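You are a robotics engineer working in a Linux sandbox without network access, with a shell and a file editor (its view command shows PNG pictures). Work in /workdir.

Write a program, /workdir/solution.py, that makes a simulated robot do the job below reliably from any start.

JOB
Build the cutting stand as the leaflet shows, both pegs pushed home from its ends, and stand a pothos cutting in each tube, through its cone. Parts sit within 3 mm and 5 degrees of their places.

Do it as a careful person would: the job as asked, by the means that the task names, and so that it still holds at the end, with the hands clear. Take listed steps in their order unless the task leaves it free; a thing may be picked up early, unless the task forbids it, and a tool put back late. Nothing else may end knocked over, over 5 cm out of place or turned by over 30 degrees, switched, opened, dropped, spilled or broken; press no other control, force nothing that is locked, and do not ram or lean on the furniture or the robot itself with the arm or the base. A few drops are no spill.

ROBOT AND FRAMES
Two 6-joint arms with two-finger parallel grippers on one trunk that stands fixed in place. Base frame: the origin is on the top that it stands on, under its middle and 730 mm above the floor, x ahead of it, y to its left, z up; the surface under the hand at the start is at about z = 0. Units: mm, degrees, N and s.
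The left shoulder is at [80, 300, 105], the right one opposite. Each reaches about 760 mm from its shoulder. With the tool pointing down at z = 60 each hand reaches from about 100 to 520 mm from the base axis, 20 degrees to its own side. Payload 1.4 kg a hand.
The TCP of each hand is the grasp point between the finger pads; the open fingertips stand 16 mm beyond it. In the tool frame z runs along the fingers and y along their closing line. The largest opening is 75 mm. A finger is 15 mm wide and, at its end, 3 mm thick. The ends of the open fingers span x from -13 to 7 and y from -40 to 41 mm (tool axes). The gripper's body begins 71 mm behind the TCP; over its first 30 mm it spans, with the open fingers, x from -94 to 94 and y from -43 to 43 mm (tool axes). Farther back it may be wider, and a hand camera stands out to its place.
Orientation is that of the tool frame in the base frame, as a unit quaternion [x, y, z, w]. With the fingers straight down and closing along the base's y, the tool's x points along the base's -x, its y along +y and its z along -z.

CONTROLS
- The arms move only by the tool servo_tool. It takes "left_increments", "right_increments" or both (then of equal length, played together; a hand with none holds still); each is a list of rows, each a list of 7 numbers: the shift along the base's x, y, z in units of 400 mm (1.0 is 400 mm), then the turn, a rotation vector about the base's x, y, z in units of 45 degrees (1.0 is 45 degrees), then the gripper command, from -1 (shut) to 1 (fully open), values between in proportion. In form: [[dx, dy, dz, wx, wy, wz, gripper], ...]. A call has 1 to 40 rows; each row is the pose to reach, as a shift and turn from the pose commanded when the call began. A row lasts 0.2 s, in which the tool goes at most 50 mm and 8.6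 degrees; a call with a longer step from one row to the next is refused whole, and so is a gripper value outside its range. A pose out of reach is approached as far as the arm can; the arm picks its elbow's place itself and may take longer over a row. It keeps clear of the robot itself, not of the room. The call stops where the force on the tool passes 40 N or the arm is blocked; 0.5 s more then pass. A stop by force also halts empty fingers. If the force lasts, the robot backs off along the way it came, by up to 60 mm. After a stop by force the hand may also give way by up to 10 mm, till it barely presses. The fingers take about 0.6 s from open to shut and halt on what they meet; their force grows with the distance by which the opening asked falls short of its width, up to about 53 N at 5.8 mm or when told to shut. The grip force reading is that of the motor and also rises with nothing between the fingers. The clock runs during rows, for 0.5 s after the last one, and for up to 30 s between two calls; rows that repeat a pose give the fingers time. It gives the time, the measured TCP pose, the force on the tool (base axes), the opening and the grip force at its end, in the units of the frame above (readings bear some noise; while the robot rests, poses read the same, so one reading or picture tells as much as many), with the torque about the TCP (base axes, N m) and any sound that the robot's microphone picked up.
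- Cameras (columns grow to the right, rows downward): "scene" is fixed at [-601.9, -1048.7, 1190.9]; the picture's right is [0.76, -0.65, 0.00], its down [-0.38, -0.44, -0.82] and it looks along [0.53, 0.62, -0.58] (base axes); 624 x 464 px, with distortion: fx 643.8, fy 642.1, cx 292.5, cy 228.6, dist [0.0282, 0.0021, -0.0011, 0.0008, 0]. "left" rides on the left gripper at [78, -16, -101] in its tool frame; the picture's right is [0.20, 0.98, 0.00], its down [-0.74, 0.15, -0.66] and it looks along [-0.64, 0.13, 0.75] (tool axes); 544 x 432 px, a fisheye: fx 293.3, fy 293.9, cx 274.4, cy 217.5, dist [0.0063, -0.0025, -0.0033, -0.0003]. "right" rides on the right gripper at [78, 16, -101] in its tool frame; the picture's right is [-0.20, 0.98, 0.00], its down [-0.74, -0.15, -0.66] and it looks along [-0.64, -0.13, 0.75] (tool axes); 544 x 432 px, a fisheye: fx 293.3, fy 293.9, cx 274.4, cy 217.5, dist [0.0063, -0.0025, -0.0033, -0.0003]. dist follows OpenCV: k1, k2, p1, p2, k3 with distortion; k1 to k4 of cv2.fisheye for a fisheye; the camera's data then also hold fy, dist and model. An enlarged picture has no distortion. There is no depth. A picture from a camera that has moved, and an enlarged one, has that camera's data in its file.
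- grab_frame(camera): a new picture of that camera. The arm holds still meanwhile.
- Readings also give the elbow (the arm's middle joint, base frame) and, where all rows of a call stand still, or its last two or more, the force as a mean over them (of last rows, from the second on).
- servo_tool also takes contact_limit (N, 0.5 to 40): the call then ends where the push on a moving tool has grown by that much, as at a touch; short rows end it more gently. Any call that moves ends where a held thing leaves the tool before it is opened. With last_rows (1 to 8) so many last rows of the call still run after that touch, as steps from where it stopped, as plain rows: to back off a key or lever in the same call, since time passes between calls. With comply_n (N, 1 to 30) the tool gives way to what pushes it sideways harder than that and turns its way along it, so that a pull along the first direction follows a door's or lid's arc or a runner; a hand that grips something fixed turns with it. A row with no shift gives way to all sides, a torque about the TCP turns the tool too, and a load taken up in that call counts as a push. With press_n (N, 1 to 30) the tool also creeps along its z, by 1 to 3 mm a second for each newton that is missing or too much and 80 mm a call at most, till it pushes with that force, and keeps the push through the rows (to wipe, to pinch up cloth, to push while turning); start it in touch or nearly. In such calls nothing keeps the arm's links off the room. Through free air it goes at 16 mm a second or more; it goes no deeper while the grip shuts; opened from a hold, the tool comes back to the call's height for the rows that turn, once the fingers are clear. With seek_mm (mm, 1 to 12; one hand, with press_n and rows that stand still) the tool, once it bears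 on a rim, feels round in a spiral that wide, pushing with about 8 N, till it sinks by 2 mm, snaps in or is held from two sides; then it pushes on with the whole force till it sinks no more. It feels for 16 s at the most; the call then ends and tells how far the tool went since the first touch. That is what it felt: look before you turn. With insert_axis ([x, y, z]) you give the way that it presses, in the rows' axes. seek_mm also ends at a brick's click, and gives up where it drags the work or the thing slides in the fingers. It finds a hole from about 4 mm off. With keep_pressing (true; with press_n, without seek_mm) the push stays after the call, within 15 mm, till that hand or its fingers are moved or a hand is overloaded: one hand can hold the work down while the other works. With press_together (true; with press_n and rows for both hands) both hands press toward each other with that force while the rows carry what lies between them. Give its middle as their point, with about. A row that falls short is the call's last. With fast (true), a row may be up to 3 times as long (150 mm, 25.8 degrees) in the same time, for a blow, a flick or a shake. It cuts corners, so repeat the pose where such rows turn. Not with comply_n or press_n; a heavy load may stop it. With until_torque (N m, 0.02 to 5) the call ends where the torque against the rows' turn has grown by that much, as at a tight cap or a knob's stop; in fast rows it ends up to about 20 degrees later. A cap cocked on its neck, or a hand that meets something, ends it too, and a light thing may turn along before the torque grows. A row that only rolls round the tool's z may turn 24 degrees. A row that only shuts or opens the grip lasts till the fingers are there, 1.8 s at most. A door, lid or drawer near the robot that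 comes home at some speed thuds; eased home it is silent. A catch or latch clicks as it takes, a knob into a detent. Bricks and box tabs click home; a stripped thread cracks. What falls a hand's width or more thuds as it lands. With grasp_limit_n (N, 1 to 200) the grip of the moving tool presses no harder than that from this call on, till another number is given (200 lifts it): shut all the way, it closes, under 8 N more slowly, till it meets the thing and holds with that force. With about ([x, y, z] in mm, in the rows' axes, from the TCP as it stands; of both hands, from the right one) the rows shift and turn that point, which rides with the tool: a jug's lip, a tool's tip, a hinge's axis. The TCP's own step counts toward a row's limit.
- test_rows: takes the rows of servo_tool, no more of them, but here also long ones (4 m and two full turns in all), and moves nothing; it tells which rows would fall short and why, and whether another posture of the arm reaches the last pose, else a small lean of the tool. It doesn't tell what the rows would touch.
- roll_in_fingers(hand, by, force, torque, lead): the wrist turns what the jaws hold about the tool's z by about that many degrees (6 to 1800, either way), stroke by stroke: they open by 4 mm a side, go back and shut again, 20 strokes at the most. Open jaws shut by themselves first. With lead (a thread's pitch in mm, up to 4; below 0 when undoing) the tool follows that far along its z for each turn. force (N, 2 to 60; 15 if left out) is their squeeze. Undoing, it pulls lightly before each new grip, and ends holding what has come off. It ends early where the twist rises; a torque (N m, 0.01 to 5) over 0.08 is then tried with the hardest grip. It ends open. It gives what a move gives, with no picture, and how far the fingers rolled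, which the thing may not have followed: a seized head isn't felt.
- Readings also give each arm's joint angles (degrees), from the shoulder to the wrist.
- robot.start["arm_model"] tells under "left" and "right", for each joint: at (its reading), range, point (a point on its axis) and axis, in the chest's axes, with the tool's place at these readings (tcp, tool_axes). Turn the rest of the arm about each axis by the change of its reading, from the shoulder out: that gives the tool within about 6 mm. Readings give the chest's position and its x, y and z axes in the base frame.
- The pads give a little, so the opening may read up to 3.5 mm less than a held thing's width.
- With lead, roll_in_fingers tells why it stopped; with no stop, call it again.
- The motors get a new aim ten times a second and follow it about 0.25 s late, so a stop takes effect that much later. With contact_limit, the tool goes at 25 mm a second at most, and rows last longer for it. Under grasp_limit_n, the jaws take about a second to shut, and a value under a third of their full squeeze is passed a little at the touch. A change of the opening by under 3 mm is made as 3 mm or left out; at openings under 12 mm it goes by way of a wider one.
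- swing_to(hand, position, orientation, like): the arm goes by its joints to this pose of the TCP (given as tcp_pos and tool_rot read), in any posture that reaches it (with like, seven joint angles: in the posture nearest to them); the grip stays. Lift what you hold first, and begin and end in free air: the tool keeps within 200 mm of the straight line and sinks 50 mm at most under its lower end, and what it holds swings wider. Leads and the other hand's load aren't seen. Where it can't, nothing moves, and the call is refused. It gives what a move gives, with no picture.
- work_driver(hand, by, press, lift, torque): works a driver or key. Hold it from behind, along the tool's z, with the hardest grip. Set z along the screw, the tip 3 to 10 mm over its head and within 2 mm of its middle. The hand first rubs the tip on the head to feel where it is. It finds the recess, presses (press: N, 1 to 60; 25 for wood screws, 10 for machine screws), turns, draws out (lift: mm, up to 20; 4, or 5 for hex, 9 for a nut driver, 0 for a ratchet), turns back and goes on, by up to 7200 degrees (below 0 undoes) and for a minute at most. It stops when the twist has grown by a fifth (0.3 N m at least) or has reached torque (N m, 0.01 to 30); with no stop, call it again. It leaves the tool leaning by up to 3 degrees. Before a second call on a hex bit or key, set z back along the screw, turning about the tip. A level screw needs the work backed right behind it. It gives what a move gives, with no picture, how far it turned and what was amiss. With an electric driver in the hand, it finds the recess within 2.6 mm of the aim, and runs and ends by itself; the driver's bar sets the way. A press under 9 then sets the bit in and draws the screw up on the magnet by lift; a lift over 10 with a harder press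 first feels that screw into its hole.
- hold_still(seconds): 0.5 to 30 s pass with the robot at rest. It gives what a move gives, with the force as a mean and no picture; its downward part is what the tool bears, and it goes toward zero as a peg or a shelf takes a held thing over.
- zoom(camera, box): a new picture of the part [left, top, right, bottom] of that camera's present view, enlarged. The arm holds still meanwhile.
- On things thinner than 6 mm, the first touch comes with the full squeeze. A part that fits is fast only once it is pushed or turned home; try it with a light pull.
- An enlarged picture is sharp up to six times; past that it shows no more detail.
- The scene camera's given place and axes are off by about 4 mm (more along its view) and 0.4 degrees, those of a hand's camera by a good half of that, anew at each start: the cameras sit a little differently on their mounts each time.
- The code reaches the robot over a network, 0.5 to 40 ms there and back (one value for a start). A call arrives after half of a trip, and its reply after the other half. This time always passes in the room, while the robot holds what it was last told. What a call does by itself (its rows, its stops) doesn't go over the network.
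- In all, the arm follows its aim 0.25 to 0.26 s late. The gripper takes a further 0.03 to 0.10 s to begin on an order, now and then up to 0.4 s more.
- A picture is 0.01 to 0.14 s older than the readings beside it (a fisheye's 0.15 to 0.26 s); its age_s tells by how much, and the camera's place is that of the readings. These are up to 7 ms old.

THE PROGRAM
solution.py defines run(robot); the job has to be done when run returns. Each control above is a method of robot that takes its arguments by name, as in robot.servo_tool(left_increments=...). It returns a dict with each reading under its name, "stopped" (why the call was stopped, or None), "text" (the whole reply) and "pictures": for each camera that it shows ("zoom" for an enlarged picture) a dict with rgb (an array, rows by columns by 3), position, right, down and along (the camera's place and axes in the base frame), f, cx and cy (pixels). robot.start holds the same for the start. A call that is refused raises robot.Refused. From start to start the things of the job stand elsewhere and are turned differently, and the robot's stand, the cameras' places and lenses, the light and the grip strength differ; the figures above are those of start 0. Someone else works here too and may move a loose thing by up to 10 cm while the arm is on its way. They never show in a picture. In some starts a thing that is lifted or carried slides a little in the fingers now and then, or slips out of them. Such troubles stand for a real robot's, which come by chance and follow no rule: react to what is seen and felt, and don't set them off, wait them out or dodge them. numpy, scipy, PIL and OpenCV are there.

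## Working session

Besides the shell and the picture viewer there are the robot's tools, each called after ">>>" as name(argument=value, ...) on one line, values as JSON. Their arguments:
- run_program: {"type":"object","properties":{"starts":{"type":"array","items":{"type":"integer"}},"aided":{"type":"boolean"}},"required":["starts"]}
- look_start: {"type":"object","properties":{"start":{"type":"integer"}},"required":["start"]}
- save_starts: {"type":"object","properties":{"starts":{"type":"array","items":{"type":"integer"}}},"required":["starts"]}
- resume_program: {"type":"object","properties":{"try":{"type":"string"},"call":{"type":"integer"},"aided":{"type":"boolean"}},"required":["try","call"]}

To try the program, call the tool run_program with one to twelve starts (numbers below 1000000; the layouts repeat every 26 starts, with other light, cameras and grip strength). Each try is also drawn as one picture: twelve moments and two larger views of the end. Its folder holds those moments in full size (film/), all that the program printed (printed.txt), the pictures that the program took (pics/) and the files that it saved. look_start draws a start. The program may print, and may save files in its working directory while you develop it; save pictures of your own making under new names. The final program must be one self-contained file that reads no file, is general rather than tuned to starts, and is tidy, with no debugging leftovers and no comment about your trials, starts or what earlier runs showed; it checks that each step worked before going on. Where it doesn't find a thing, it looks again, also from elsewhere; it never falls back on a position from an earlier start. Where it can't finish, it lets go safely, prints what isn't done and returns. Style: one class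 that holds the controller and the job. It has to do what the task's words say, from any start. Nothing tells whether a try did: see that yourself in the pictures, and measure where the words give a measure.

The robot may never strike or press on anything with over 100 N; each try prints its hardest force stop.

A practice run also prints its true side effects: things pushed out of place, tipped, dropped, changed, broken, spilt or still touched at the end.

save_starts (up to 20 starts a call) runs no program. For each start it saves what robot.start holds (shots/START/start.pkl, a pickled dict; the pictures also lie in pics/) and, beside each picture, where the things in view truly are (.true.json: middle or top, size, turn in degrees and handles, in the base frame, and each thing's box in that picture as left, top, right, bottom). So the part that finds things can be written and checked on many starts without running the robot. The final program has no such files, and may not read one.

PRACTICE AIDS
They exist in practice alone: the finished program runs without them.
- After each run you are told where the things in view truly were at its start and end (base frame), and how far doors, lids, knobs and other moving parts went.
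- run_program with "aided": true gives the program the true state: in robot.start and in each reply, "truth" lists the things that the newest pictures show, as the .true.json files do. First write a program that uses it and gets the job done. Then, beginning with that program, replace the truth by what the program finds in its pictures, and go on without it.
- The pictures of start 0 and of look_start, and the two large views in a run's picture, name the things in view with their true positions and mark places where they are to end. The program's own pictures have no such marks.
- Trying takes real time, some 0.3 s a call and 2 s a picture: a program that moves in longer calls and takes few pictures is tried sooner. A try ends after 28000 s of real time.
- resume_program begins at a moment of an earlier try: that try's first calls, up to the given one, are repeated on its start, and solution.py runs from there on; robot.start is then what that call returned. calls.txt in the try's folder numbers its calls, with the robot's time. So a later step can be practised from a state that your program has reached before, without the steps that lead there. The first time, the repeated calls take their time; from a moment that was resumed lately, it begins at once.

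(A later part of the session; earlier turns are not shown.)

```bash
cd /workdir; sed -n 1,420p core.py
```

```text
"""Builds the cutting stand of the leaflet and stands a pothos cutting in each tube.

Lengths are in mm, angles in degrees, poses are 4 x 4 matrices in the base frame.
"""
from types import SimpleNamespace as Record

import cv2
import numpy as np
from scipy.spatial.transform import Rotation

# ---------------------------------------------------------------- poses


def shift(x=0.0, y=0.0, z=0.0):
    x, y, z = np.broadcast_arrays(x, y, z)
    T = np.tile(np.eye(4), x.shape + (1, 1))
    T[..., 0, 3], T[..., 1, 3], T[..., 2, 3] = x, y, z
    return T


def turn(axis, angle):
    a = np.radians(angle)
    i, j = {'x': (1, 2), 'y': (2, 0), 'z': (0, 1)}[axis]
    T = np.tile(np.eye(4), np.shape(a) + (1, 1))
    T[..., i, i] = T[..., j, j] = np.cos(a)
    T[..., j, i] = np.sin(a)
    T[..., i, j] = -np.sin(a)
    return T


def flat(x, y, yaw=0.0):
    return shift(x, y) @ turn('z', yaw)


def yaw_of(T):
    return np.degrees(np.arctan2(T[..., 1, 0], T[..., 0, 0]))


def inverse(T):
    out = T.copy()
    out[..., :3, :3] = np.swapaxes(T[..., :3, :3], -1, -2)
    out[..., :3, 3:] = -out[..., :3, :3] @ T[..., :3, 3:]
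    return out


def apply(T, points):
    points = np.asarray(points, float)
    if points.ndim == 1:
        return T[..., :3, :3] @ points + T[..., :3, 3]
    return points @ np.swapaxes(T[..., :3, :3], -1, -2) + T[..., None, :3, 3]


def twist(d):
    """The pose for a shift and a rotation vector."""
    d = np.asarray(d, float)
    T = shift(d[..., 0], d[..., 1], d[..., 2])
    T[..., :3, :3] = Rotation.from_rotvec(np.radians(d[..., 3:])).as_matrix()
    return T


def untwist(T):
    return np.concatenate([T[..., :3, 3], np.degrees(Rotation.from_matrix(T[..., :3, :3]).as_rotvec())], -1)


def axes(x, y, z, origin=(0, 0, 0)):
    u, _, v = np.linalg.svd(np.array([x, y, z], float).T)
    T = shift(*origin)
    T[:3, :3] = u @ v
    return T


def norm(v):
    return np.linalg.norm(v, axis=-1)


def unit(v):
    return v / np.maximum(norm(v), 1e-9)[..., None]


def grid(*ranges):
    return np.stack(np.meshgrid(*ranges, indexing='ij'), -1).reshape(-1, len(ranges))


def span(limit, step):
    return np.arange(-int(limit / step), int(limit / step) + 1) * float(step)


# ---------------------------------------------------------------- solids


def box(centre, size, rounding=0.0):
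    """A box whose upright edges may be rounded, as far as a cylinder."""
    return Record(T=shift(*centre), half=np.array(size, float) / 2, rounding=rounding)


def drum(z0, z1, radius):
    return box((0, 0, (z0 + z1) / 2), (2 * radius, 2 * radius, z1 - z0), radius)


def rod(a, b, radius):
    a, b = np.array(a, float), np.array(b, float)
    z = unit(b - a)
    x = unit(np.cross(z, np.eye(3)[np.argmin(abs(z))]))
    return moved([drum(0, norm(b - a), radius)], axes(x, np.cross(z, x), z, a))[0]


def moved(solids, T, grow=0.0):
    return [Record(T=T @ s.T, half=s.half + grow, rounding=max(s.rounding + grow, 0) if s.rounding else 0) for s in solids]


def corners(solids):
    return np.vstack([apply(s.T, grid((-1, 1), (-1, 1), (-1, 1)) * s.half) for s in solids])


def distance(solid, points):
    p = abs((points - solid.T[:3, 3]) @ solid.T[:3, :3]) - solid.half
    x, y, z = p[:, 0] + solid.rounding, p[:, 1] + solid.rounding, p[:, 2]
    side = np.hypot(np.maximum(x, 0), np.maximum(y, 0)) + np.minimum(np.maximum(x, y), 0) - solid.rounding
    return np.hypot(np.maximum(side, 0), np.maximum(z, 0)) + np.minimum(np.maximum(side, z), 0)


def balls(solids, step, margin=0.0):
    """Spheres (x, y, z, radius) that fill solids."""
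    out = []
    for s in solids:
        r = min(s.half.min(), step)
        p = grid(*[np.linspace(r - h, h - r, int(np.ceil(2 * (h - r) / (1.5 * step) - 1e-6)) + 1) for h in s.half])
        if s.rounding > r:
            core = np.clip(p[:, :2], s.rounding - s.half[:2], s.half[:2] - s.rounding)
            p[:, :2] = core + unit(p[:, :2] - core) * np.minimum(norm(p[:, :2] - core), s.rounding - r)[:, None]
        out.append(np.c_[apply(s.T, p), np.full(len(p), r + margin)])
    return np.vstack(out)


def free_share(eye, points, solids):
    """The share of the way from the eye to each point that lies before the first solid."""
    out = np.ones(len(points))
    for s in solids:
        e = (eye - s.T[:3, 3]) @ s.T[:3, :3]
        d = (points - eye) @ s.T[:3, :3] + 1e-9
        a, b = (-s.half - e) / d, (s.half - e) / d
        near, far = np.minimum(a, b).max(1), np.maximum(a, b).min(1)
        if s.rounding >= s.half[:2].max():
            dd, de = (d[:, :2] ** 2).sum(1), d[:, :2] @ e[:2]
            root = np.sqrt(np.maximum(de ** 2 - dd * (e[:2] @ e[:2] - s.rounding ** 2), 0))
            near, far = np.maximum(near, (-de - root) / dd), np.minimum(far, (root - de) / dd)
        out = np.where((near < far) & (far > 0), np.minimum(out, near), out)
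    return out


def hidden(eye, points, solids):
    return free_share(eye, points, solids) < 1


# ---------------------------------------------------------------- the arms

SIDE = {'left': 1, 'right': -1}
OTHER = {'left': 'right', 'right': 'left'}
LOW = np.array([-148, -88, 2, -88, -88, -118.0])
HIGH = np.array([148, 118, 175, 88, 88, 118.0])
FULL_OPENING = 75.0
FINGER = np.array([(16, -8), (8, -15), (-6, -29), (-20, -44), (-32, -59), (-48, -95), (-60, -95)], float)
LINKS = [
    [drum(-105, 0, 42), box((15, 0, 0), (80, 76, 76))],
    [drum(55, 230, 36), box((-15, 0, 255), (125, 96, 130))],
    [box((-52, 0, 125), (70, 56, 190)), box((-60, 0, 245), (66, 72, 66))],
    [box((-66, 0, 74), (72, 66, 70)), box((0, 0, 30), (64, 64, 30))],
]
POLE = [drum(0, 45, 54), rod((0, 0, 40), (-8, 0, 110), 36), rod((0, 0, 90), (-130, 0, 800), 26)]

WALL = [box((200, 0, 400), (400, 3000, 800))]

# What calibration finds for an arm: joint zeros, the camera on its mount, the foot, sag per N m, play.
ZEROS, MOUNT, FOOT, SAG, PLAY = slice(0, 6), slice(6, 12), slice(12, 18), slice(18, 22), 22
ERROR_MEAN = np.r_[np.zeros(18), 0.065, 0.1, 0.45, 1.25, 0.14]
ERROR_SPREAD = np.r_[1, 1, 1, 1.5, 1.5, 4, 2.5, 2.5, 2.5, 0.25, 0.25, 0.25, 0.7, 0.7, 0.7, 0.6, 0.6, 1e-3, 0.03, 0.08, 0.15, 0.4, 0.03]

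# The joints stick within about this many degrees of their aim; a fading shake of the aim centres them on it.
FRICTION = np.array([0.5, 0.75, 0.85, 0.75, 0.6, 0.5])
SHAKE = FRICTION * (1, -1, 1, -1, 1, 1)
FADING, GENTLE = np.r_[np.linspace(3, 0.8, 16), 0], np.r_[np.full(10, 1.5), 1.2, 0.8, 0]
# Degrees that each joint gives way per N m.
GIVE = np.array([0.72, 0.78, 0.82, 6.2, 7.0, 5.7])


def frames(foot, a):
    """The frames of the turret, upper arm, forearm, wrist and tool for joint angles a."""
    turret = foot @ shift(z=105) @ turn('z', a[..., 0])
    upper = turret @ shift(x=20) @ turn('y', a[..., 1])
    fore = upper @ shift(z=264) @ turn('y', a[..., 2])
    wrist = fore @ shift(-60, 0, 245) @ turn('y', a[..., 3])
    tool = wrist @ shift(z=74) @ turn('x', a[..., 4]) @ turn('z', a[..., 5]) @ shift(44, 0, 166.3)
    return turret, upper, fore, wrist, tool


def joints_for(foot, T):
    """The joint angles for tool poses; not a number beyond reach."""
    T = inverse(foot) @ T
    w = apply(T, (-44, 0, -166.3))
    yaw = np.degrees(np.arctan2(w[..., 1], w[..., 0]))
    M = turn('z', -yaw) @ T
    pitch = np.arctan2(M[..., 0, 2], M[..., 2, 2]) % (2 * np.pi)
    out, up = norm(w[..., :2]) - 20 - 74 * np.sin(pitch), w[..., 2] - 105 - 74 * np.cos(pitch)
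    fore = np.hypot(245, 60)
    cosine = (out ** 2 + up ** 2 - 264 ** 2 - fore ** 2) / (2 * 264 * fore)
    bend = np.arccos(np.where(abs(cosine) <= 1, cosine, np.nan))
    shoulder = np.arctan2(out, up) - np.arctan2(fore * np.sin(bend), 264 + fore * np.cos(bend))
    elbow = bend + np.arctan2(60, 245)
    return np.degrees(np.stack([np.radians(yaw), shoulder, elbow, pitch - shoulder - elbow,
                                -np.arcsin(np.clip(M[..., 1, 2], -1, 1)), np.arctan2(M[..., 1, 0], M[..., 1, 1])], -1))


def gravity_torques(a, payload=0.0):
    """N m on the shoulder, the elbow and the two wrist joints."""
    _, upper, fore, wrist, tool = frames(np.eye(4), a)
    masses = [(1.24, apply(upper, (0, 0, 132))), (0.85, apply(fore, (-30, 0, 122))), (0.46, apply(wrist, (-50, 0, 64))),
              (0.55, apply(tool, (-40, 0, -90))), (payload, tool[..., :3, 3])]
    hinges = [(f[..., :3, 3], f[..., :3, 1]) for f in (upper, fore, wrist)] + [(apply(wrist, (0, 0, 74)), wrist[..., :3, 0])]
    return np.stack([sum(0.00981 * m * ((c - p)[..., 0] * axis[..., 1] - (c - p)[..., 1] * axis[..., 0]) for m, c in masses[j:])
                     for j, (p, axis) in enumerate(hinges)], -1)


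def joint_errors(errors, a, payload=0.0):
    """How far the links stand from what the motors read, without the play."""
    out = np.zeros(np.shape(a)) + errors[ZEROS]
    out[..., 1:5] += errors[SAG] * gravity_torques(a, payload)
    return out


def finger_thickness(z):
    return 3 + 0.35 * (16 - z)


def hand_solids(hand, opening, camera=True):
    out = [box((-43, 0, -73), (104, 88, 26)), moved([drum(-197, -85, 30)], shift(x=-44))[0], box((-85, 0, -98), (22, 34, 26))]
    for side in (-1, 1):
        out.append(box((-43, side * (opening / 2 + 14), -60), (104, 30, 24)))
        for (z0, _), (z1, back) in zip(FINGER[:-2], FINGER[1:-1]):
            t = finger_thickness(z1)
            out.append(box(((back + 7) / 2, side * (opening + t) / 2, (z0 + z1) / 2), (7 - back, t, z0 - z1)))
    if camera:
        out += [box((83, -17 * SIDE[hand], -107), (30, 30, 30)), rod((-20, 0, -120), (80, -16 * SIDE[hand], -108), 7)]
    return out


def hand_balls(hand, opening):
    solids = hand_solids(hand, opening)
    out = [balls(solids[:3] + solids[-2:], 16, 4), balls([solids[3], solids[9]], 13, 2)]
    for z in (16, 10, 3, -5, -14, -24, -35, -47):
        back = np.interp(-z, -FINGER[:, 0], FINGER[:, 1])
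        x = np.linspace(back, 7, int((7 - back) / 14) + 2)
        y = opening / 2 + finger_thickness(z)
        out.append(grid(x, (-y, -opening / 2, opening / 2, y), (z,), (0,)))
    return np.vstack(out)


def parked(hand):
    return np.array([25 * SIDE[hand], -25, 78, 72, 0, 0.0])


LINK_BALLS = [balls(link, 36, 9) for link in LINKS]

# ---------------------------------------------------------------- shapes
# A shape has sharp edges (points with tangents), round walls (z0, r0, z1, r1) and solids.


def line(a, b, trim=0.8):
    a, b = np.array(a, float), np.array(b, float)
    s = np.arange(trim, norm(b - a) - trim + 1e-6, 0.7)
    return np.c_[a + s[:, None] * unit(b - a), np.tile(unit(b - a), (len(s), 1))]


def loop(points, trim=0.8):
    return np.vstack([line(a, b, trim) for a, b in zip(points, points[1:] + points[:1])])


def rectangle(x, y, z, length, width, trim=0.8):
    return loop([(x + i * length / 2, y + j * width / 2, z) for i, j in ((-1, -1), (1, -1), (1, 1), (-1, 1))], trim)


def circle(x, y, z, radius):
    t = np.linspace(0, 2 * np.pi, int(9 * radius), endpoint=False)
    return np.c_[x + radius * np.cos(t), y + radius * np.sin(t), z + 0 * t, -np.sin(t), np.cos(t), 0 * t]


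def cuboid(solid, trim=1.5):
    """The twelve edges of a box."""
    out = []
    for k, along in enumerate(np.eye(3)):
        for p in grid(*[(0,) if j == k else (-1, 1) for j in range(3)]):
            out.append(line(apply(solid.T, (p - along) * solid.half), apply(solid.T, (p + along) * solid.half), trim))
    return np.vstack(out)


def shape(edges, solids, walls=(), level=None, tint=None, yaws=(0,), clear=False):
    """Level, tint and yaws tell how to find it from above: the height of its outline and its contrast to the table."""
    return Record(edges=np.vstack(edges), solids=solids, walls=walls, level=level, tint=tint, yaws=yaws, opaque=[] if clear else solids)


def joined(members):
    """One shape of several, each with its pose."""
    out = shape([np.c_[apply(T, form.edges[:, :3]), form.edges[:, 3:] @ T[:3, :3].T] for form, T in members],
                [s for form, T in members for s in moved(form.solids, T)], yaws=CROSSWISE)
    out.opaque = [s for form, T in members for s in moved(form.opaque, T)]
    return out


def upright_shape():
    body, top, foot = box((0, 0, 47), (13.7, 53.5, 59.8)), box((0, 0, 94.5), (13.7, 29.3, 36.6)), box((0, 0, 9), (13.7, 29.3, 17.6))
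    edges = np.vstack([cuboid(body), cuboid(top), cuboid(foot)])
    seam = (abs(abs(edges[:, 2] - 47) - 30) < 1.5) & (abs(edges[:, 1]) < 17) & (abs(edges[:, 5]) < 0.5)
    holes = [loop([(x, -5.6, 92.3), (x, 5.6, 92.3), (x, 5.6, 103.4), (x, -5.6, 103.4)]) for x in (-6.85, 6.85)]
    return shape([edges[~seam]] + holes, [body, top, foot], level=113, tint=WALNUT, yaws=np.arange(0, 180, 10))


def block_shape(size, tint, yaws, trim=4):
    solid = box((0, 0, size[2] / 2), size)
    return shape([cuboid(solid, trim)], [solid], level=size[2], tint=tint, yaws=yaws)


MORTISES = (-172, 172)
HOLES = (-108, -36, 36, 108)
SLOT_Y = -35
WALNUT, PINE, WHITE, GREEN = (0, 0.5, 0), (0.25, 0.6, 0), (0.6, 0, 0), (0, 0, 0.4)
CROSSWISE = np.arange(-150, -29, 3)
PEG = [box((-13.7, 0, 8.5), (18.4, 15.45, 16.3)), box((9.1, 0, 5.1), (27.2, 9.85, 8.4))]
LEAFLET = moved([box((0, 0, 150), (420, 2, 300))], shift(z=5) @ turn('x', -30))
STEM = 160
LEAF = shift(0, 17, 182) @ turn('x', -40)
CUTTING_OUTLINE = np.vstack([(0, 0, 0), (0, 0, STEM), apply(LEAF, [
    (0, 0, 0), (16, 0, 4), (23, 0, 18), (18, 0, 36), (0, 0, 62), (-18, 0, 36), (-23, 0, 18), (-16, 0, 4), (0, 0, 0)])])

SHAPES = {
    'board': shape([rectangle(0, 0, 24, 399.9, 96, 5), rectangle(0, SLOT_Y, 24, 70.8, 5.7)]
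                   + [rectangle(x, 0, 24, 14.55, 30.55) for x in MORTISES] + [circle(x, 0, 24, 15.6) for x in HOLES],
                   [box((0, 0, 12), (400, 96, 24))], level=24, tint=WALNUT, yaws=np.arange(-130, -49, 1.5)),
    'rail': shape([rectangle(0, 0, 15, 399.9, 53.85, 5)]
                  + [rectangle(x, 0, 15, 14.95, 30.95) for x in MORTISES] + [circle(x, 0, 15, 15.9) for x in HOLES],
                  [box((0, 0, 7.5), (400, 54, 15))], level=15, tint=WALNUT, yaws=np.arange(-180, 0, 1.5)),
    'upright': upright_shape(),
    'peg': shape([cuboid(s, 2) for s in PEG], PEG, level=9.3, tint=PINE, yaws=np.arange(0, 360, 10)),
    'plate': block_shape((69.6, 4.5, 32), PINE, CROSSWISE, 1.5),
    'tube': shape([circle(0, 0, 105, 15.05), circle(0, 0, 105, 12.8), circle(0, 0, 4.7, 11.76)], [drum(0, 105, 15)],
                  [(8, 15, 100, 15)], level=105, clear=True),
    'cone': shape([circle(0, 0, 30, 21.95), circle(0, 0, 30, 18.9), circle(0, 0, 21.6, 22)],
                  [drum(21.6, 30, 21.9), drum(13, 21.6, 15), drum(0, 13, 11)], [(21.6, 22, 30, 21.95)], level=30, tint=WHITE),
    'cutting': shape([circle(0, 0, 0, 2.7)], [drum(0, STEM, 2.7), rod((0, 0, STEM), LEAF[:3, 3], 2.5)]
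                     + moved([box((0, 0, 22), (44, 8, 40)), box((0, 0, 50), (20, 8, 20))], LEAF), [(0, 2.7, STEM, 2.7)]),
    'rack': block_shape((210, 64, 24), PINE, CROSSWISE),
    'block': block_shape((232, 52, 46), PINE, CROSSWISE),
    'carton': block_shape((122, 58, 186), GREEN, np.arange(-125, -54, 3)),
    'leaflet': shape([cuboid(LEAFLET[0])], LEAFLET + [box((0, 76, 1), (420, 152, 2)), box((0, 110, 65), (420, 76, 130))],
                     level=5, tint=WHITE, yaws=np.arange(-114, -65, 1.5)),
}

# ---------------------------------------------------------------- the job


def part(anchors, yaws, leans, depths, width, opening, symmetry=1, lift=25, force=200, closed=0, roll=0):
    """The ways to grip a part, as tool poses in its frame. An anchor (x, z, cost) is the point between the pads.

    Lift is how far the part is raised when taken, closed the opening that is asked for to hold it.
    """
    rows = grid(np.arange(len(anchors)), yaws, leans, depths)
    x, z, cost = np.array(anchors, float)[rows[:, 0].astype(int)].T
    grips = shift(x, 0, z) @ turn('y', roll) @ turn('z', rows[:, 1]) @ turn('y', 180 - rows[:, 2]) @ shift(z=-rows[:, 3])
    return Record(grips=grips, cost=cost + rows[:, 3] / 8, width=width, opening=opening, force=force, closed=closed,
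                  symmetry=turn('z', np.arange(0, 360, 360 / symmetry)), lift=lift)


PARTS = {
    'upright': part([(0, 66, 0), (0, 84, 0.4), (0, 100, 1)], (90,), np.arange(-80, 81, 10), (0,), 14, 36, 2, lift=35),
    'rail': part([(0, 8, 0), (-35, 8, 1), (35, 8, 1), (-70, 8, 3), (70, 8, 3)], (0,), np.arange(-60, 61, 6), (6, 9, 12), 54, 75, 2),
    'peg': part([(-14, 9, 0)], (0, 180), np.arange(-70, 71, 7), (7, 9.5, 12), 16, 32),
    'plate': part([(0, 25, 0)], (90,), np.arange(30, 81, 5), (4, 7, 10), 70, 75, lift=28),
    'tube': part([(0, 98, 0)], (0,), np.arange(-70, 81, 10), (1, 5), 30, 52, 24, force=25),
    'cone': part([(0, 26, 0)], (0,), np.arange(-70, 81, 10), (0, 6), 44, 64, 24, force=25),
    'cutting': part([(0, 142, 0), (0, 128, 0.6), (0, 112, 2), (0, 85, 3), (0, 55, 4)], np.arange(0, 360, 15),
                    np.r_[-120:-59:15, 45:136:15], (4, 8, 11), 5.4, 22, lift=30, closed=4.5),
}
# Grips that serve only to get a part out of a tight spot.
SPARE_GRIPS = {
    'peg': [part([(-14, 9, 0)], (0, 180), np.arange(-70, 71, 7), (9.5, 12), 16, 24),
            part([(6, 6, 0), (14, 6, 0.5)], (0, 180), np.arange(-70, 71, 7), (10, 12.5), 10, 20),
            part([(0, 6, 0)], (90, 270), np.arange(-70, 71, 7), (10, 12.5), 46, 58)],
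    'tube': [part([(0, 98, 0), (0, 70, 0)], (0,), np.arange(-90, 91, 10), (1, 9), 30, 42, 24, force=25)],
    'cone': [part([(0, 26, 0)], (0,), np.arange(-80, 81, 10), (3, 10), 44, 54, 24, force=25)],
    'cutting': [part([(0, z, abs(z - 130) / 30) for z in range(20, 160, 15)], np.arange(0, 360, 15), (-120, -90, -60, 60, 90, 120),
                     (8, 12), 5.4, 15, lift=30, closed=4.5)],
}
# One finger behind a peg's head and the other behind its tenon squeeze the peg home.
SQUEEZE = part([(-9, 9.5, 0), (-9, 11, 0.5), (-9, 12.5, 1)], (90, 270), np.arange(-42, 43, 6), (16,), 32, 58, roll=-6)


def entry(depth, last, push, foot=((0, 0, 0),), tilt=(0, 0), offset=(0, 0), frame=np.eye(4)):
    """How a part goes into its seat: how deep, how far short of it the hand aims at last, and which points go first.

    A tight fit is begun tilted and offset, so that one corner dips in, and then slid against the sides of the seat.
    The z of the frame is the way out.
    """
    return Record(depth=depth, last=last, push=push, foot=np.array(foot, float), tilt=np.array(tilt, float), offset=offset, frame=frame)


ENTRIES = {
    'upright': entry(15, 0, 2.5, tilt=(3, 3.5), offset=(2.5, 3.5)),
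    'rail': entry(36, 0, 4.5, [(x, 0, 0) for x in MORTISES], tilt=(0, 3.5), offset=(2.5, 3.5)),
    'peg': entry(27, 6, 1.2, [(22, 0, 4)], tilt=(5, 0), offset=(2, 0), frame=axes((0, 1, 0), (0, 0, -1), (-1, 0, 0), (22, 0, 4))),
    'plate': entry(12, 0, 2.5, tilt=(7, 2.5), offset=(1.5, 3.5), frame=turn('z', 90)),
    'tube': entry(83, 0, 1.2),
    'cone': entry(14, 0, 1),
    'cutting': entry(122, 2, 0.2),
}
HOVER = 48
WEIGHTS = {'rail': 0.18, 'upright': 0.04, 'plate': 0.09, 'tube': 0.05}
ANY_YAW = turn('z', np.arange(0, 360, 15))


def resting(kind, T):
    """How a part is set down on the table. A cutting keeps its roll and lies as low as it can."""
    if kind != 'cutting':
```

```bash
cd /workdir; sed -n 420,860p core.py
```

```text
    if kind != 'cutting':
        return np.eye(4)
    roll = np.degrees(np.arctan2(T[2, 1], -T[2, 0]))
    poses = turn('y', np.arange(45, 135)) @ turn('z', -roll) @ shift(z=-STEM / 2)
    heights = apply(poses, CUTTING_OUTLINE)[..., 2]
    i = (-heights.min(1)).argmin()
    return shift(z=4 - heights[i].min()) @ poses[i]


# The leaflet's steps, with the seats in the frame of the base board.
STEPS = [
    ('upright', [shift(x, 0, 9) for x in MORTISES]),
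    ('rail', [shift(z=86)]),
    ('peg', [turn('z', yaw) @ shift(-174.5, 0, 101) for yaw in (0, 180)]),
    ('plate', [shift(0, SLOT_Y, 12)]),
    ('tube', [shift(x, 0, 18) for x in HOLES]),
    ('cone', [shift(x, 0, 114) for x in HOLES]),
    ('cutting', [shift(x, 0, 23) for x in HOLES]),
]

# What stands on the table: how many, and the least score and share of edges that tell one.
INVENTORY = {'board': (1, 0.3, 0.55), 'leaflet': (1, 0.25, 0.5), 'block': (1, 0.45, 0.5), 'carton': (1, 0.2, 0.45), 'rail': (1, 0.35, 0.6),
             'rack': (1, 0.28, 0.4), 'cone': (4, 0.55, 0.4), 'peg': (2, 0.45, 0.4), 'tube': (4, 0.35, 0.45), 'cutting': (4, 0.7, 0)}
IN_RACK = [('upright', shift(-75, 0, 7)), ('upright', shift(-15, 0, 7)), ('plate', shift(60, 0, 12))]

# ---------------------------------------------------------------- pictures

WIDE = (110, 10, 440, 290)
STANDING, LOOSE, SLIDING = (4, 4, 0.5, 0.2, 0.2, 3), (4, 4, 0.7, 1.5, 1.5, 3), (1.5, 0.4, 1.5, 0.5, 2, 0.5)


def camera_pose(picture):
    return axes(picture['right'], picture['down'], picture['along'], picture['position'])


def lens_pixels(lens, X):
    """Where points of a camera's frame fall in its plain picture."""
    k = lens['dist']
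    if lens['model'] == 'fisheye':
        angle = np.arctan2(norm(X[..., :2]), X[..., 2])
        xy = unit(X[..., :2]) * (angle * (1 + k[0] * angle ** 2 + k[1] * angle ** 4))[..., None]
    else:
        xy = X[..., :2] / np.maximum(X[..., 2:], 1)
        xy = xy * (1 + k[0] * (xy ** 2).sum(-1, keepdims=True))
    return xy * lens['f'] + (lens['cx'], lens['cy'])


def make_view(picture, C, blockers):
    image = cv2.GaussianBlur(picture['rgb'].astype(np.uint16) * 64, (0, 0), 0.8)
    return Record(image=image, f=picture['f'], C=C, centre=np.array([picture['cx'], picture['cy']]),
                  size=np.array(image.shape[1::-1]), blockers=blockers)


def tones(view):
    """How light, how warm and how green each pixel is."""
    r, g, b = cv2.split(cv2.log(view.image.astype(np.float32) / 64 + 10))
    return cv2.merge([(r + g + b) / 3, r - b, g - np.maximum(r, b)])


def pixels(view, X):
    return X[..., :2] / np.maximum(X[..., 2:], 1e-2) * view.f + view.centre


def sample(image, uv):
    u = uv.reshape(len(uv), -1, 2).astype(np.float32)
    out = cv2.remap(image, u, None, cv2.INTER_LINEAR, borderMode=cv2.BORDER_REPLICATE)
    return out.reshape(uv.shape[:-1] + image.shape[2:])


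def shows(view, points, blockers):
    uv = pixels(view, apply(inverse(view.C), points))
    return (uv > 0).all(1) & (uv < view.size).all(1) & ~hidden(view.C[:3, 3], points, view.blockers + blockers)


def outline(form, eye):
    """A shape's edges with the sides of its round walls, for an eye in the shape's frame."""
    out = [form.edges]
    for z0, r0, z1, r1 in form.walls:
        cosine = (r0 + (r1 - r0) * (eye[2] - z0) / (z1 - z0)) / max(norm(eye[:2]), 1e-6)
        if abs(cosine) < 0.95:
            for a in np.arctan2(eye[1], eye[0]) + np.arccos(cosine) * np.array([-1, 1]):
                out.append(line((r0 * np.cos(a), r0 * np.sin(a), z0), (r1 * np.cos(a), r1 * np.sin(a), z1)))
    return np.vstack(out)


def visible_edges(view, form, T, blockers=(), gap=5):
    """Points on the visible edges, their pixels and normals, and how a move of the shape shifts them."""
    M = inverse(view.C) @ T
    edges = outline(form, inverse(M)[:3, 3])
    X = apply(M, edges[:, :3])
    uv = pixels(view, X)
    tangent = pixels(view, X + 0.1 * edges[:, 3:] @ M[:3, :3].T) - uv
    inside = (X[:, 2] > 15) & (uv > 4).all(1) & (uv < view.size - 5).all(1)
    count = np.floor(np.cumsum(7 * norm(tangent) * inside) / gap)
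    i = np.flatnonzero(inside & (np.diff(count, prepend=-1) > 0))
    i = i[~hidden(view.C[:3, 3], apply(T, edges[i, :3]), moved(form.opaque, T, -0.2) + list(blockers) + view.blockers)]
    points, X, normal = edges[i, :3], X[i], unit(tangent[i])[:, ::-1] * (1, -1)
    slope = view.f / X[:, 2:] * np.c_[normal, -(normal * X[:, :2]).sum(1) / X[:, 2]] @ M[:3, :3]
    return points, uv[i], normal, np.c_[slope, np.radians(np.cross(points, slope))]


def nearest_edges(view, uv, normal, reach):
    """How far along each normal the picture has an edge, and how clear it is."""
    steps = np.arange(-reach - 2, reach + 3)
    along = normal[:, ::-1] * (1, -1)
    colour = sample(view.image, uv[:, None, None] + steps[:, None, None] * normal[:, None, None]
                    + np.array([-2, 0, 2])[:, None] * along[:, None, None]).mean(2) / 64
    slope = (colour[:, 2:] - colour[:, :-2]) / 2
    strength = np.sqrt(slope.mean(2) ** 2 + 2 * (slope[..., 0] - slope[..., 2]) ** 2) / (colour.mean((1, 2))[:, None] + 12)
    a, b, c = strength[:, :-2], strength[:, 1:-1], strength[:, 2:]
    steps = steps[2:-2]
    merit = np.where((b >= a) & (b > c) & (b > 0.012), np.minimum(b, 0.06) ** 0.5 * np.exp(-(steps / (0.8 * reach)) ** 2), 0)
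    best = np.arange(len(uv)), merit.argmax(1)
    a, b, c = a[best], b[best], c[best]
    return steps[best[1]] + 0.5 * (a - c) / np.minimum(a - 2 * b + c, -1e-9), np.where(merit[best] > 0, np.minimum(b / 0.03, 1), 0)


def fit(views, form, T, spread, blockers=(), reaches=(9, 6, 4, 3, 2, 2)):
    """Moves a shape until its edges lie on those of the pictures; spread holds it near its first pose."""
    first, prior = T, np.diag(1 / np.array(spread, float) ** 2)
    result = Record(T=T, share=0.0, count=0, information=np.zeros((6, 6)))
    for reach in reaches:
        rows = []
        for view in views:
            _, uv, normal, J = visible_edges(view, form, T, blockers)
            if len(uv):
                rows.append(np.c_[J, np.transpose(nearest_edges(view, uv, normal, reach))])
        if not rows:
            return result
        rows = np.vstack(rows)
        J, offset, clear = rows[:, :6], rows[:, 6], rows[:, 7]
        strayed, step = untwist(inverse(first) @ T), np.zeros(6)
        for scale in (0.6, 0.36, 0.24, 0.18):
            weight = clear / (1 + ((offset - J @ step) / max(scale * reach, 0.4)) ** 2) ** 2
            information = J.T @ (J * weight[:, None])
            step = np.linalg.solve(information + prior, J.T @ (weight * offset) - prior @ strayed)
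        T = T @ twist(step)
    good = (abs(offset - J @ step) < 1) & (clear > 0)
    return Record(T=T, share=good.mean(), count=int(good.sum()), information=information)


def edge_maps(view, tolerance):
    """For each of eight directions, how well an edge of that direction shows near each pixel."""
    light, warmth, _ = cv2.split(cv2.GaussianBlur(tones(view), (0, 0), 0.7))
    channels = [light, 2 * warmth]
    slopes = [(cv2.Sobel(c, -1, 1, 0) / 8, cv2.Sobel(c, -1, 0, 1) / 8) for c in channels]
    size = 2 * int(tolerance / 2) + 1
    maps = []
    for a in np.arange(8) * np.pi / 8:
        c, s = float(np.cos(a)), float(np.sin(a))
        m = cv2.magnitude(*[x * c + y * s for x, y in slopes]) - 1.5 * cv2.magnitude(*[y * c - x * s for x, y in slopes])
        m = cv2.GaussianBlur(cv2.dilate(np.clip((m - 0.005) / 0.03, 0, 1), np.ones((size, size))), (0, 0), tolerance / 2)
        maps.append(m - 0.7 * cv2.blur(m, (8 * size + 1, 8 * size + 1)))
    return np.array(maps)


def match(view, form, T, poses, tolerance, blockers=()):
    """How well the edges of a shape, as seen at T, suit the picture at each of the poses."""
    points, _, normal, _ = visible_edges(view, form, T, blockers)
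    if not len(points):
        return np.zeros(len(poses))
    pick = slice(None, None, len(points) // 120 + 1)
    direction = np.round(np.arctan2(normal[pick, 1], normal[pick, 0]) / np.pi * 8).astype(int) % 8
    uv = np.round(pixels(view, apply(inverse(view.C) @ poses, points[pick]))).astype(int)
    inside = (uv >= 0).all(2) & (uv < view.size).all(2)
    uv = np.clip(uv, 0, view.size - 1)
    return (edge_maps(view, tolerance)[direction, uv[..., 1], uv[..., 0]] * inside).mean(1)


def best_fit(views, form, poses, scores, spread, blockers=(), tries=3):
    """Fits a shape from the best few of the poses that differ from each other."""
    results, scores = [], scores.copy()
    marks = apply(poses, corners(form.solids)[::3])
    for _ in range(tries):
        i = scores.argmax()
        results.append(fit(views, form, poses[i], spread, blockers))
        if results[-1].share > 0.85:
            break
        scores[norm(marks - marks[i]).max(1) < 4] = -9
    return max(results, key=lambda r: r.share)


def locate(views, form, T, doubt, spread, blockers=()):
    """Finds a shape that may be shifted and turned on its level by about doubt mm."""
    reach, step = norm(corners(form.solids)[:, :2]).max(), max(doubt / 7, 0.5)
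    turns = span(min(np.degrees(doubt / reach), 12), np.degrees(1.5 * step / reach)) if len(form.yaws) > 1 else (0,)
    poses = T @ flat(*grid(span(doubt, step), span(doubt, step), turns).T)
    scores = sum(match(v, form, T, poses, max(3, step * v.f / norm(v.C[:3, 3] - T[:3, 3])), blockers) for v in views)
    return best_fit(views, form, poses, scores, spread, blockers)


def locate_held(view, form, tool, grip, doubt, blockers):
    """Finds a shape that may have slid and turned between the fingers by about doubt mm; gives its pose in the tool frame."""
    held, step = joined([(form, grip)]), doubt / 7
    x, z, angle = grid(span(doubt, step), span(doubt, step), span(doubt, step * 1.4)).T
    poses = tool @ shift(x, 0, z) @ turn('y', angle)
    found = best_fit([view], held, poses, match(view, held, tool, poses, max(3, step * view.f / 150), blockers), SLIDING, blockers)
    found.T = inverse(tool) @ found.T @ grip
    return found


# ---------------------------------------------------------------- maps
# A map shows a level plane from above, put together from many views; rows run along x, columns along y.

TABLE = (np.array([0, -960]), np.array([800, 880]))
CELL = 2.0


def onto_plane(view, image, z, region):
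    scale = image.shape[1] / view.size[0]
    centre = (view.centre + 0.5) * scale - 0.5
    M = inverse(view.C) @ shift(*region[0], z)
    H = np.array([[view.f * scale, 0, centre[0]], [0, view.f * scale, centre[1]], [0, 0, 1]]) @ (M[:3, [1, 0, 3]] * (CELL, CELL, 1))
    size = ((region[1] - region[0]) / CELL).astype(int)
    return cv2.warpPerspective(image, H, (size[1], size[0]), flags=cv2.INTER_LINEAR | cv2.WARP_INVERSE_MAP)


def coarse_rays(view):
    """The lines of sight through every eighth pixel, and the shape of their picture."""
    rows, columns = view.size[::-1] // 8
    uv = (grid(np.arange(rows), np.arange(columns))[:, ::-1] + 0.5) * view.size[0] / columns
    return unit(np.c_[(uv - view.centre) / view.f, np.ones(len(uv))] @ view.C[:3, :3].T), (rows, columns)


def trust(view, z, blockers):
    """A small picture of how well each part of a view shows the plane."""
    eye, (rays, size) = view.C[:3, 3], coarse_rays(view)
    steep = np.maximum(-rays[:, 2], 1e-3)
    length = (eye[2] - z) / steep
    weight = steep / (1 + (length / view.f / 1.2) ** 3) * (steep > 0.2) * ~hidden(eye, eye + rays * length[:, None], view.blockers + blockers)
    return cv2.erode(weight.reshape(size).astype(np.float32), np.ones((3, 3)), borderType=cv2.BORDER_CONSTANT, borderValue=0)


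def overhead(views, z, region, blockers):
    """The mean tones on a plane, its edges as vectors of twice their angle, and how well it was seen."""
    total, weights = 0, 1e-4
    for view in views:
        weight = onto_plane(view, trust(view, z, blockers), z, region)
        tone = onto_plane(view, tones(view), z, region)
        gx, gy = (cv2.Sobel(tone[..., :2], -1, *order) / 8 for order in ((0, 1), (1, 0)))
        xx, yy, xy = (product[..., 0] + product[..., 1] for product in (gx * gx, gy * gy, gx * gy))
        power = xx + yy + 0.025 ** 2
        total = total + weight[..., None] * cv2.merge([*cv2.split(tone), (xx - yy) / power, 2 * xy / power])
        weights = weights + weight
    total /= weights[..., None]
    total[weights < 2e-3, :3] = np.median(total[weights >= 2e-3, :3], 0) if (weights >= 2e-3).any() else 0
    return total


def spot(views, form, region, count, blockers, base=0.0):
    """The likeliest poses of a shape that stands at the height base, each with its score."""
    chart = overhead(views, base + form.level, region, blockers)
    reach = norm(corners(form.solids)[:, :2]).max()
    step = CELL * (2 if reach > 60 else 1)
    chart = cv2.resize(chart, None, fx=CELL / step, fy=CELL / step, interpolation=cv2.INTER_AREA)
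    offsets = span(reach + 14, step)
    cells = grid(offsets, offsets, (form.level - 0.5,))
    rim = form.edges[(abs(form.edges[:, 2] - form.level) < 1.5) & (abs(form.edges[:, 5]) < 0.1)]
    scores, yaws = np.zeros(chart.shape[:2], np.float32), np.zeros(chart.shape[:2])
    for yaw in form.yaws:
        index = np.round((apply(turn('z', yaw), rim[:, :3])[:, :2] - offsets[0]) / step).astype(int)
        kernel = np.zeros((len(offsets),) * 2, complex)
        np.add.at(kernel, tuple(index.T), -np.exp(2j * np.radians(yaw)) * (rim[:, 3] + 1j * rim[:, 4]) ** 2 / len(rim))
        score = cv2.filter2D(chart[..., 3], -1, kernel.real) + cv2.filter2D(chart[..., 4], -1, kernel.imag)
        if form.tint:
            depth = np.min([distance(s, cells) for s in moved(form.solids, turn('z', yaw))], 0).reshape(kernel.shape)
            inner, outer = depth < 0, (depth > 3) & (depth < 14)
            contrast = cv2.filter2D(chart[..., :3] @ np.float32(form.tint), -1, inner / inner.sum() - outer / outer.sum())
            score = (score + 0.1) * np.clip(contrast / np.dot(form.tint, form.tint), 0, 1.2)
        yaws[score > scores] = yaw
        scores = np.maximum(scores, score)
    places = grid(*[np.arange(n) for n in scores.shape]) * step + region[0] + (step - CELL) / 2
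    scores, found = scores.ravel(), []
    for _ in range(count):
        i = scores.argmax()
        found.append((flat(*places[i], yaws.flat[i]) @ shift(z=base), scores[i]))
        scores[norm(places - places[i]) < min(1.5 * reach, 50)] = 0
    return found


# ---------------------------------------------------------------- cuttings

# Marks on a cutting that look green, with their weights; those below zero lie just beside it.
CUTTING_MARKS = np.vstack([
    grid((0,), (0,), np.linspace(2, STEM, 16), (1,)), [(0, 8, 171, 1), (0, 0, -5, -1), (0, 0, -10, -0.5), (0, -3, 174, -0.5)],
    np.c_[apply(LEAF, grid((-14, 0, 14), (0,), (8, 17, 26, 35))), np.full(12, 0.5)],
    np.c_[apply(LEAF, [(0, 0, 52)]), 1]])


def green_maps(views, blockers, printed):
    """For each view, how green its pixels are and how far they see. Printed things have green of their own."""
    out = []
    for view in views:
        eye, (rays, size) = view.C[:3, 3], coarse_rays(view)
        depth = 1000 * free_share(eye, eye + 1000 * rays, view.blockers + blockers)
        depth[hidden(eye, eye + 1000 * rays, printed) | (eye[2] + 1000 * rays[:, 2] > 0)] = 0
        depth = cv2.resize(cv2.erode(depth.reshape(size).astype(np.float32), np.ones((3, 3))), tuple(view.size), interpolation=cv2.INTER_NEAREST)
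        out.append(cv2.merge([np.clip(10 * tones(view)[..., 2] - 0.4, 0, 1) * (depth > 0), depth]))
    return out


def softened(chart, blur, grow=3):
    return cv2.merge([cv2.GaussianBlur(cv2.dilate(chart[..., 0], np.ones((grow, grow))), (0, 0), blur), chart[..., 1]])


def greenness(views, maps, poses):
    """How well a cutting at each of the poses suits the views."""
    points, green, weight = apply(poses, CUTTING_MARKS[:, :3]), 0.1, 0.3
    for view, chart in zip(views, maps):
        X = apply(inverse(view.C), points)
        found = cv2.remap(chart, pixels(view, X).astype(np.float32), None, cv2.INTER_LINEAR)
        seen = found[..., 1] > norm(X)
        green, weight = green + found[..., 0] * seen, weight + seen
    return green / weight @ CUTTING_MARKS[:, 3] / CUTTING_MARKS[:, 3].clip(0).sum()


def fit_cutting(views, maps, T, pivot, spread, rng, lying=False):
    """Shifts a cutting and turns it about a pivot, by about the spread, to where it suits the views best."""
    doubt = max(spread[:3])
    mean, scatter, cutting = np.zeros(6), np.diag(np.array(spread, float)) ** 2, inverse(pivot) @ T
    for blur in (doubt, doubt / 2, 1.0):
        soft = [softened(m, blur * v.f / norm(v.C[:3, 3] - T[:3, 3]), 1) for v, m in zip(views, maps)]
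        for _ in range(7):
            steps = rng.multivariate_normal(mean, scatter, 300)
            poses = pivot @ twist(steps) @ cutting
            lowest = apply(poses, CUTTING_OUTLINE)[..., 2].min(1)
            scores = greenness(views, soft, poses) - 0.002 * norm(steps / spread) ** 2 * (not lying)
            best = steps[np.argsort(scores + lying * (0.01 * lowest.clip(max=0) - 0.001 * lowest.clip(0, 25)))[-30:]]
            mean, scatter = best.mean(0), 0.4 * scatter + 0.8 * np.cov(best.T)
    T = pivot @ twist(mean) @ cutting
    return T, greenness(views, [softened(m, 0.3) for m in maps], T[None])[0]


def fit_lying_cutting(views, maps, T, doubt, rng):
    return fit_cutting(views, maps, T, T @ shift(z=STEM / 2), doubt * np.array([1, 1, 1, 0.6, 0.6, 3]), rng, True)


def stem_guesses(view, chart):
    """Poses for a cutting along each thin green line of a view."""
    size = int(11 * view.f / (1.3 * view.C[2, 3])) | 1
    mask = (chart[..., 0] > 0.5).astype(np.uint8)
    leaves = cv2.dilate(cv2.morphologyEx(mask, cv2.MORPH_OPEN, np.ones((size, size))), np.ones((size, size)))
    lines = cv2.HoughLinesP(mask & ~leaves, 1, np.pi / 360, 4 * size, minLineLength=5 * size, maxLineGap=2 * size)
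    kept, heights = [], grid((3, 12, 25, 45, 60, 80, 100), (3, 12, 24, 40, 55))
    for ends in sorted([] if lines is None else lines.reshape(-1, 2, 2), key=lambda e: -norm(e[1] - e[0])):
        if all(abs(np.linalg.det([unit(k[1] - k[0]), ends.mean(0) - k[0]])) > size for k in kept):
            kept.append(ends)
    out = []
    for ends in kept + [k[::-1] for k in kept]:
        rays = np.c_[(ends - view.centre) / view.f, (1, 1)] @ view.C[:3, :3].T
        points = view.C[:3, 3] + rays * ((heights - view.C[2, 3]) / rays[:, 2])[..., None]
        way = unit(points[:, 1] - points[:, 0])
        along = turn('z', np.degrees(np.arctan2(way[:, 1], way[:, 0]))) @ turn('y', np.degrees(np.arccos(way[:, 2])))
        out.append(((shift(*points[:, 0].T) @ along)[:, None] @ turn('z', np.arange(0, 360, 30))).reshape(-1, 4, 4))
    return out


def spot_cuttings(views, maps, region, count, rng):
    """The likeliest poses of lying cuttings, each with its score."""
    soft = [softened(m, 2) for m in maps]
    guesses = [poses[greenness(views, soft, poses).argmax()] for v, m in zip(views, maps) for poses in stem_guesses(v, m)]
    guesses = np.array([T for T in guesses if ((T[:2, 3] > region[0] - 80) & (T[:2, 3] < region[1] + 80)).all()])
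    found = []
    for _ in range(count if len(guesses) else 0):
        order = np.argsort(-greenness(views, soft, guesses))[:3]
        found.append(max((fit_lying_cutting(views, maps, guesses[i], 4, rng) for i in order), key=lambda result: result[1]))
        for view, *charts in zip(views, maps, soft):
            erase_cutting(view, charts, found[-1][0])
    return found


def erase_cutting(view, charts, T):
    """Takes the green of a cutting that is accounted for out of a view's maps."""
    X = apply(inverse(view.C) @ T, CUTTING_OUTLINE)
    if (X[:, 2] > 30).all():
        uv, mask = pixels(view, X).astype(np.int32), np.zeros(view.size[::-1], np.uint8)
        cv2.fillPoly(mask, [uv[2:]], 1)
        cv2.polylines(mask, [uv], False, 1, int(11 * view.f / X[:, 2].mean()) + 1)
        for chart in charts:
            chart[..., 0] *= 1 - mask


#CLASS
class Builder:
    def __init__(self, robot):
        self.robot = robot
        self.reply = robot.start
        self.rng = np.random.default_rng(0)
        self.lenses = robot.start['pictures']
        self.arms = {}
        for hand, side in SIDE.items():
            arm = self.arms[hand] = Record(
                nominal=shift(60, 300 * side), errors=ERROR_MEAN.copy(), spring=np.zeros(6), play=0.0,
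                opening=FULL_OPENING, asked=FULL_OPENING, held=None, grip=None, read=None)
            arm.foot = arm.nominal
            arm.read = self.read_joints(hand)
            arm.mount = inverse(frames(arm.nominal, arm.read)[-1]) @ camera_pose(self.lenses[hand])
        self.scene_pose = camera_pose(self.lenses['scene'])
        self.things, self.serial, self.board = [], 0, None
        self.unknown = [box((400, 0, 55), (1200, 2400, 110)),
                        moved([box((150, 0, 150), (300, 2400, 300))], shift(x=425) @ turn('y', 30))[0]]
        self.room = POLE + [moved(WALL, shift(x=705))[0]]

    # ------------------------------------------------------------ where the arms are

    def read_joints(self, hand):
        """The motors' angles, sharpened by the finer reading of the TCP."""
        q, side, foot = self.reply[hand + '_joint angles'], -SIDE[hand], self.arms[hand].nominal
        a = np.array([side * q[0], q[1], q[3], q[4], side * (q[5] - 90), side * q[6]])
        places = frames(foot, a + 0.01 * np.eye(7, 6, -1))[-1][:, :3, 3]
        J = (places[1:] - places[0]).T / 0.01
        return a + np.linalg.solve(J.T @ J + 2 * np.eye(6), J.T @ (self.reply[hand + '_tcp_pos'] - places[0]))

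    def joints(self, hand):
        """The true angles of the links."""
        arm = self.arms[hand]
        return arm.read + joint_errors(arm.errors, arm.read, self.payload(hand)) + np.eye(6)[0] * arm.play * arm.errors[PLAY]

    def payload(self, hand):
        held = self.arms[hand].held
        return WEIGHTS.get(held.kind, 0.0) if held else 0.0

    def tool(self, hand, a=None):
        return frames(self.arms[hand].foot, self.joints(hand) if a is None else a)[-1]

    def camera(self, hand, a=None):
        arm = self.arms[hand]
        return self.tool(hand, a) @ arm.mount @ twist(arm.errors[MOUNT])

    def solve(self, hand, T):
        return joints_for(self.arms[hand].foot, T)

    def slack(self, hand, a):
        """Degrees left to the nearest joint limit or to the stretched arm; negative beyond reach."""
        a = a - self.arms[hand].errors[ZEROS]
        return np.nan_to_num(np.minimum(np.minimum(a - LOW, HIGH - a).min(-1), (a[..., 2] - 22) / 2), nan=-99)

    def arm_solids(self, hand, camera=True, a=None):
        links = frames(self.arms[hand].foot, self.joints(hand) if a is None else a)
        bodies = LINKS + [hand_solids(hand, self.arms[hand].opening, camera)]
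        return [s for body, T in zip(bodies, links) for s in moved(body, T)]
```

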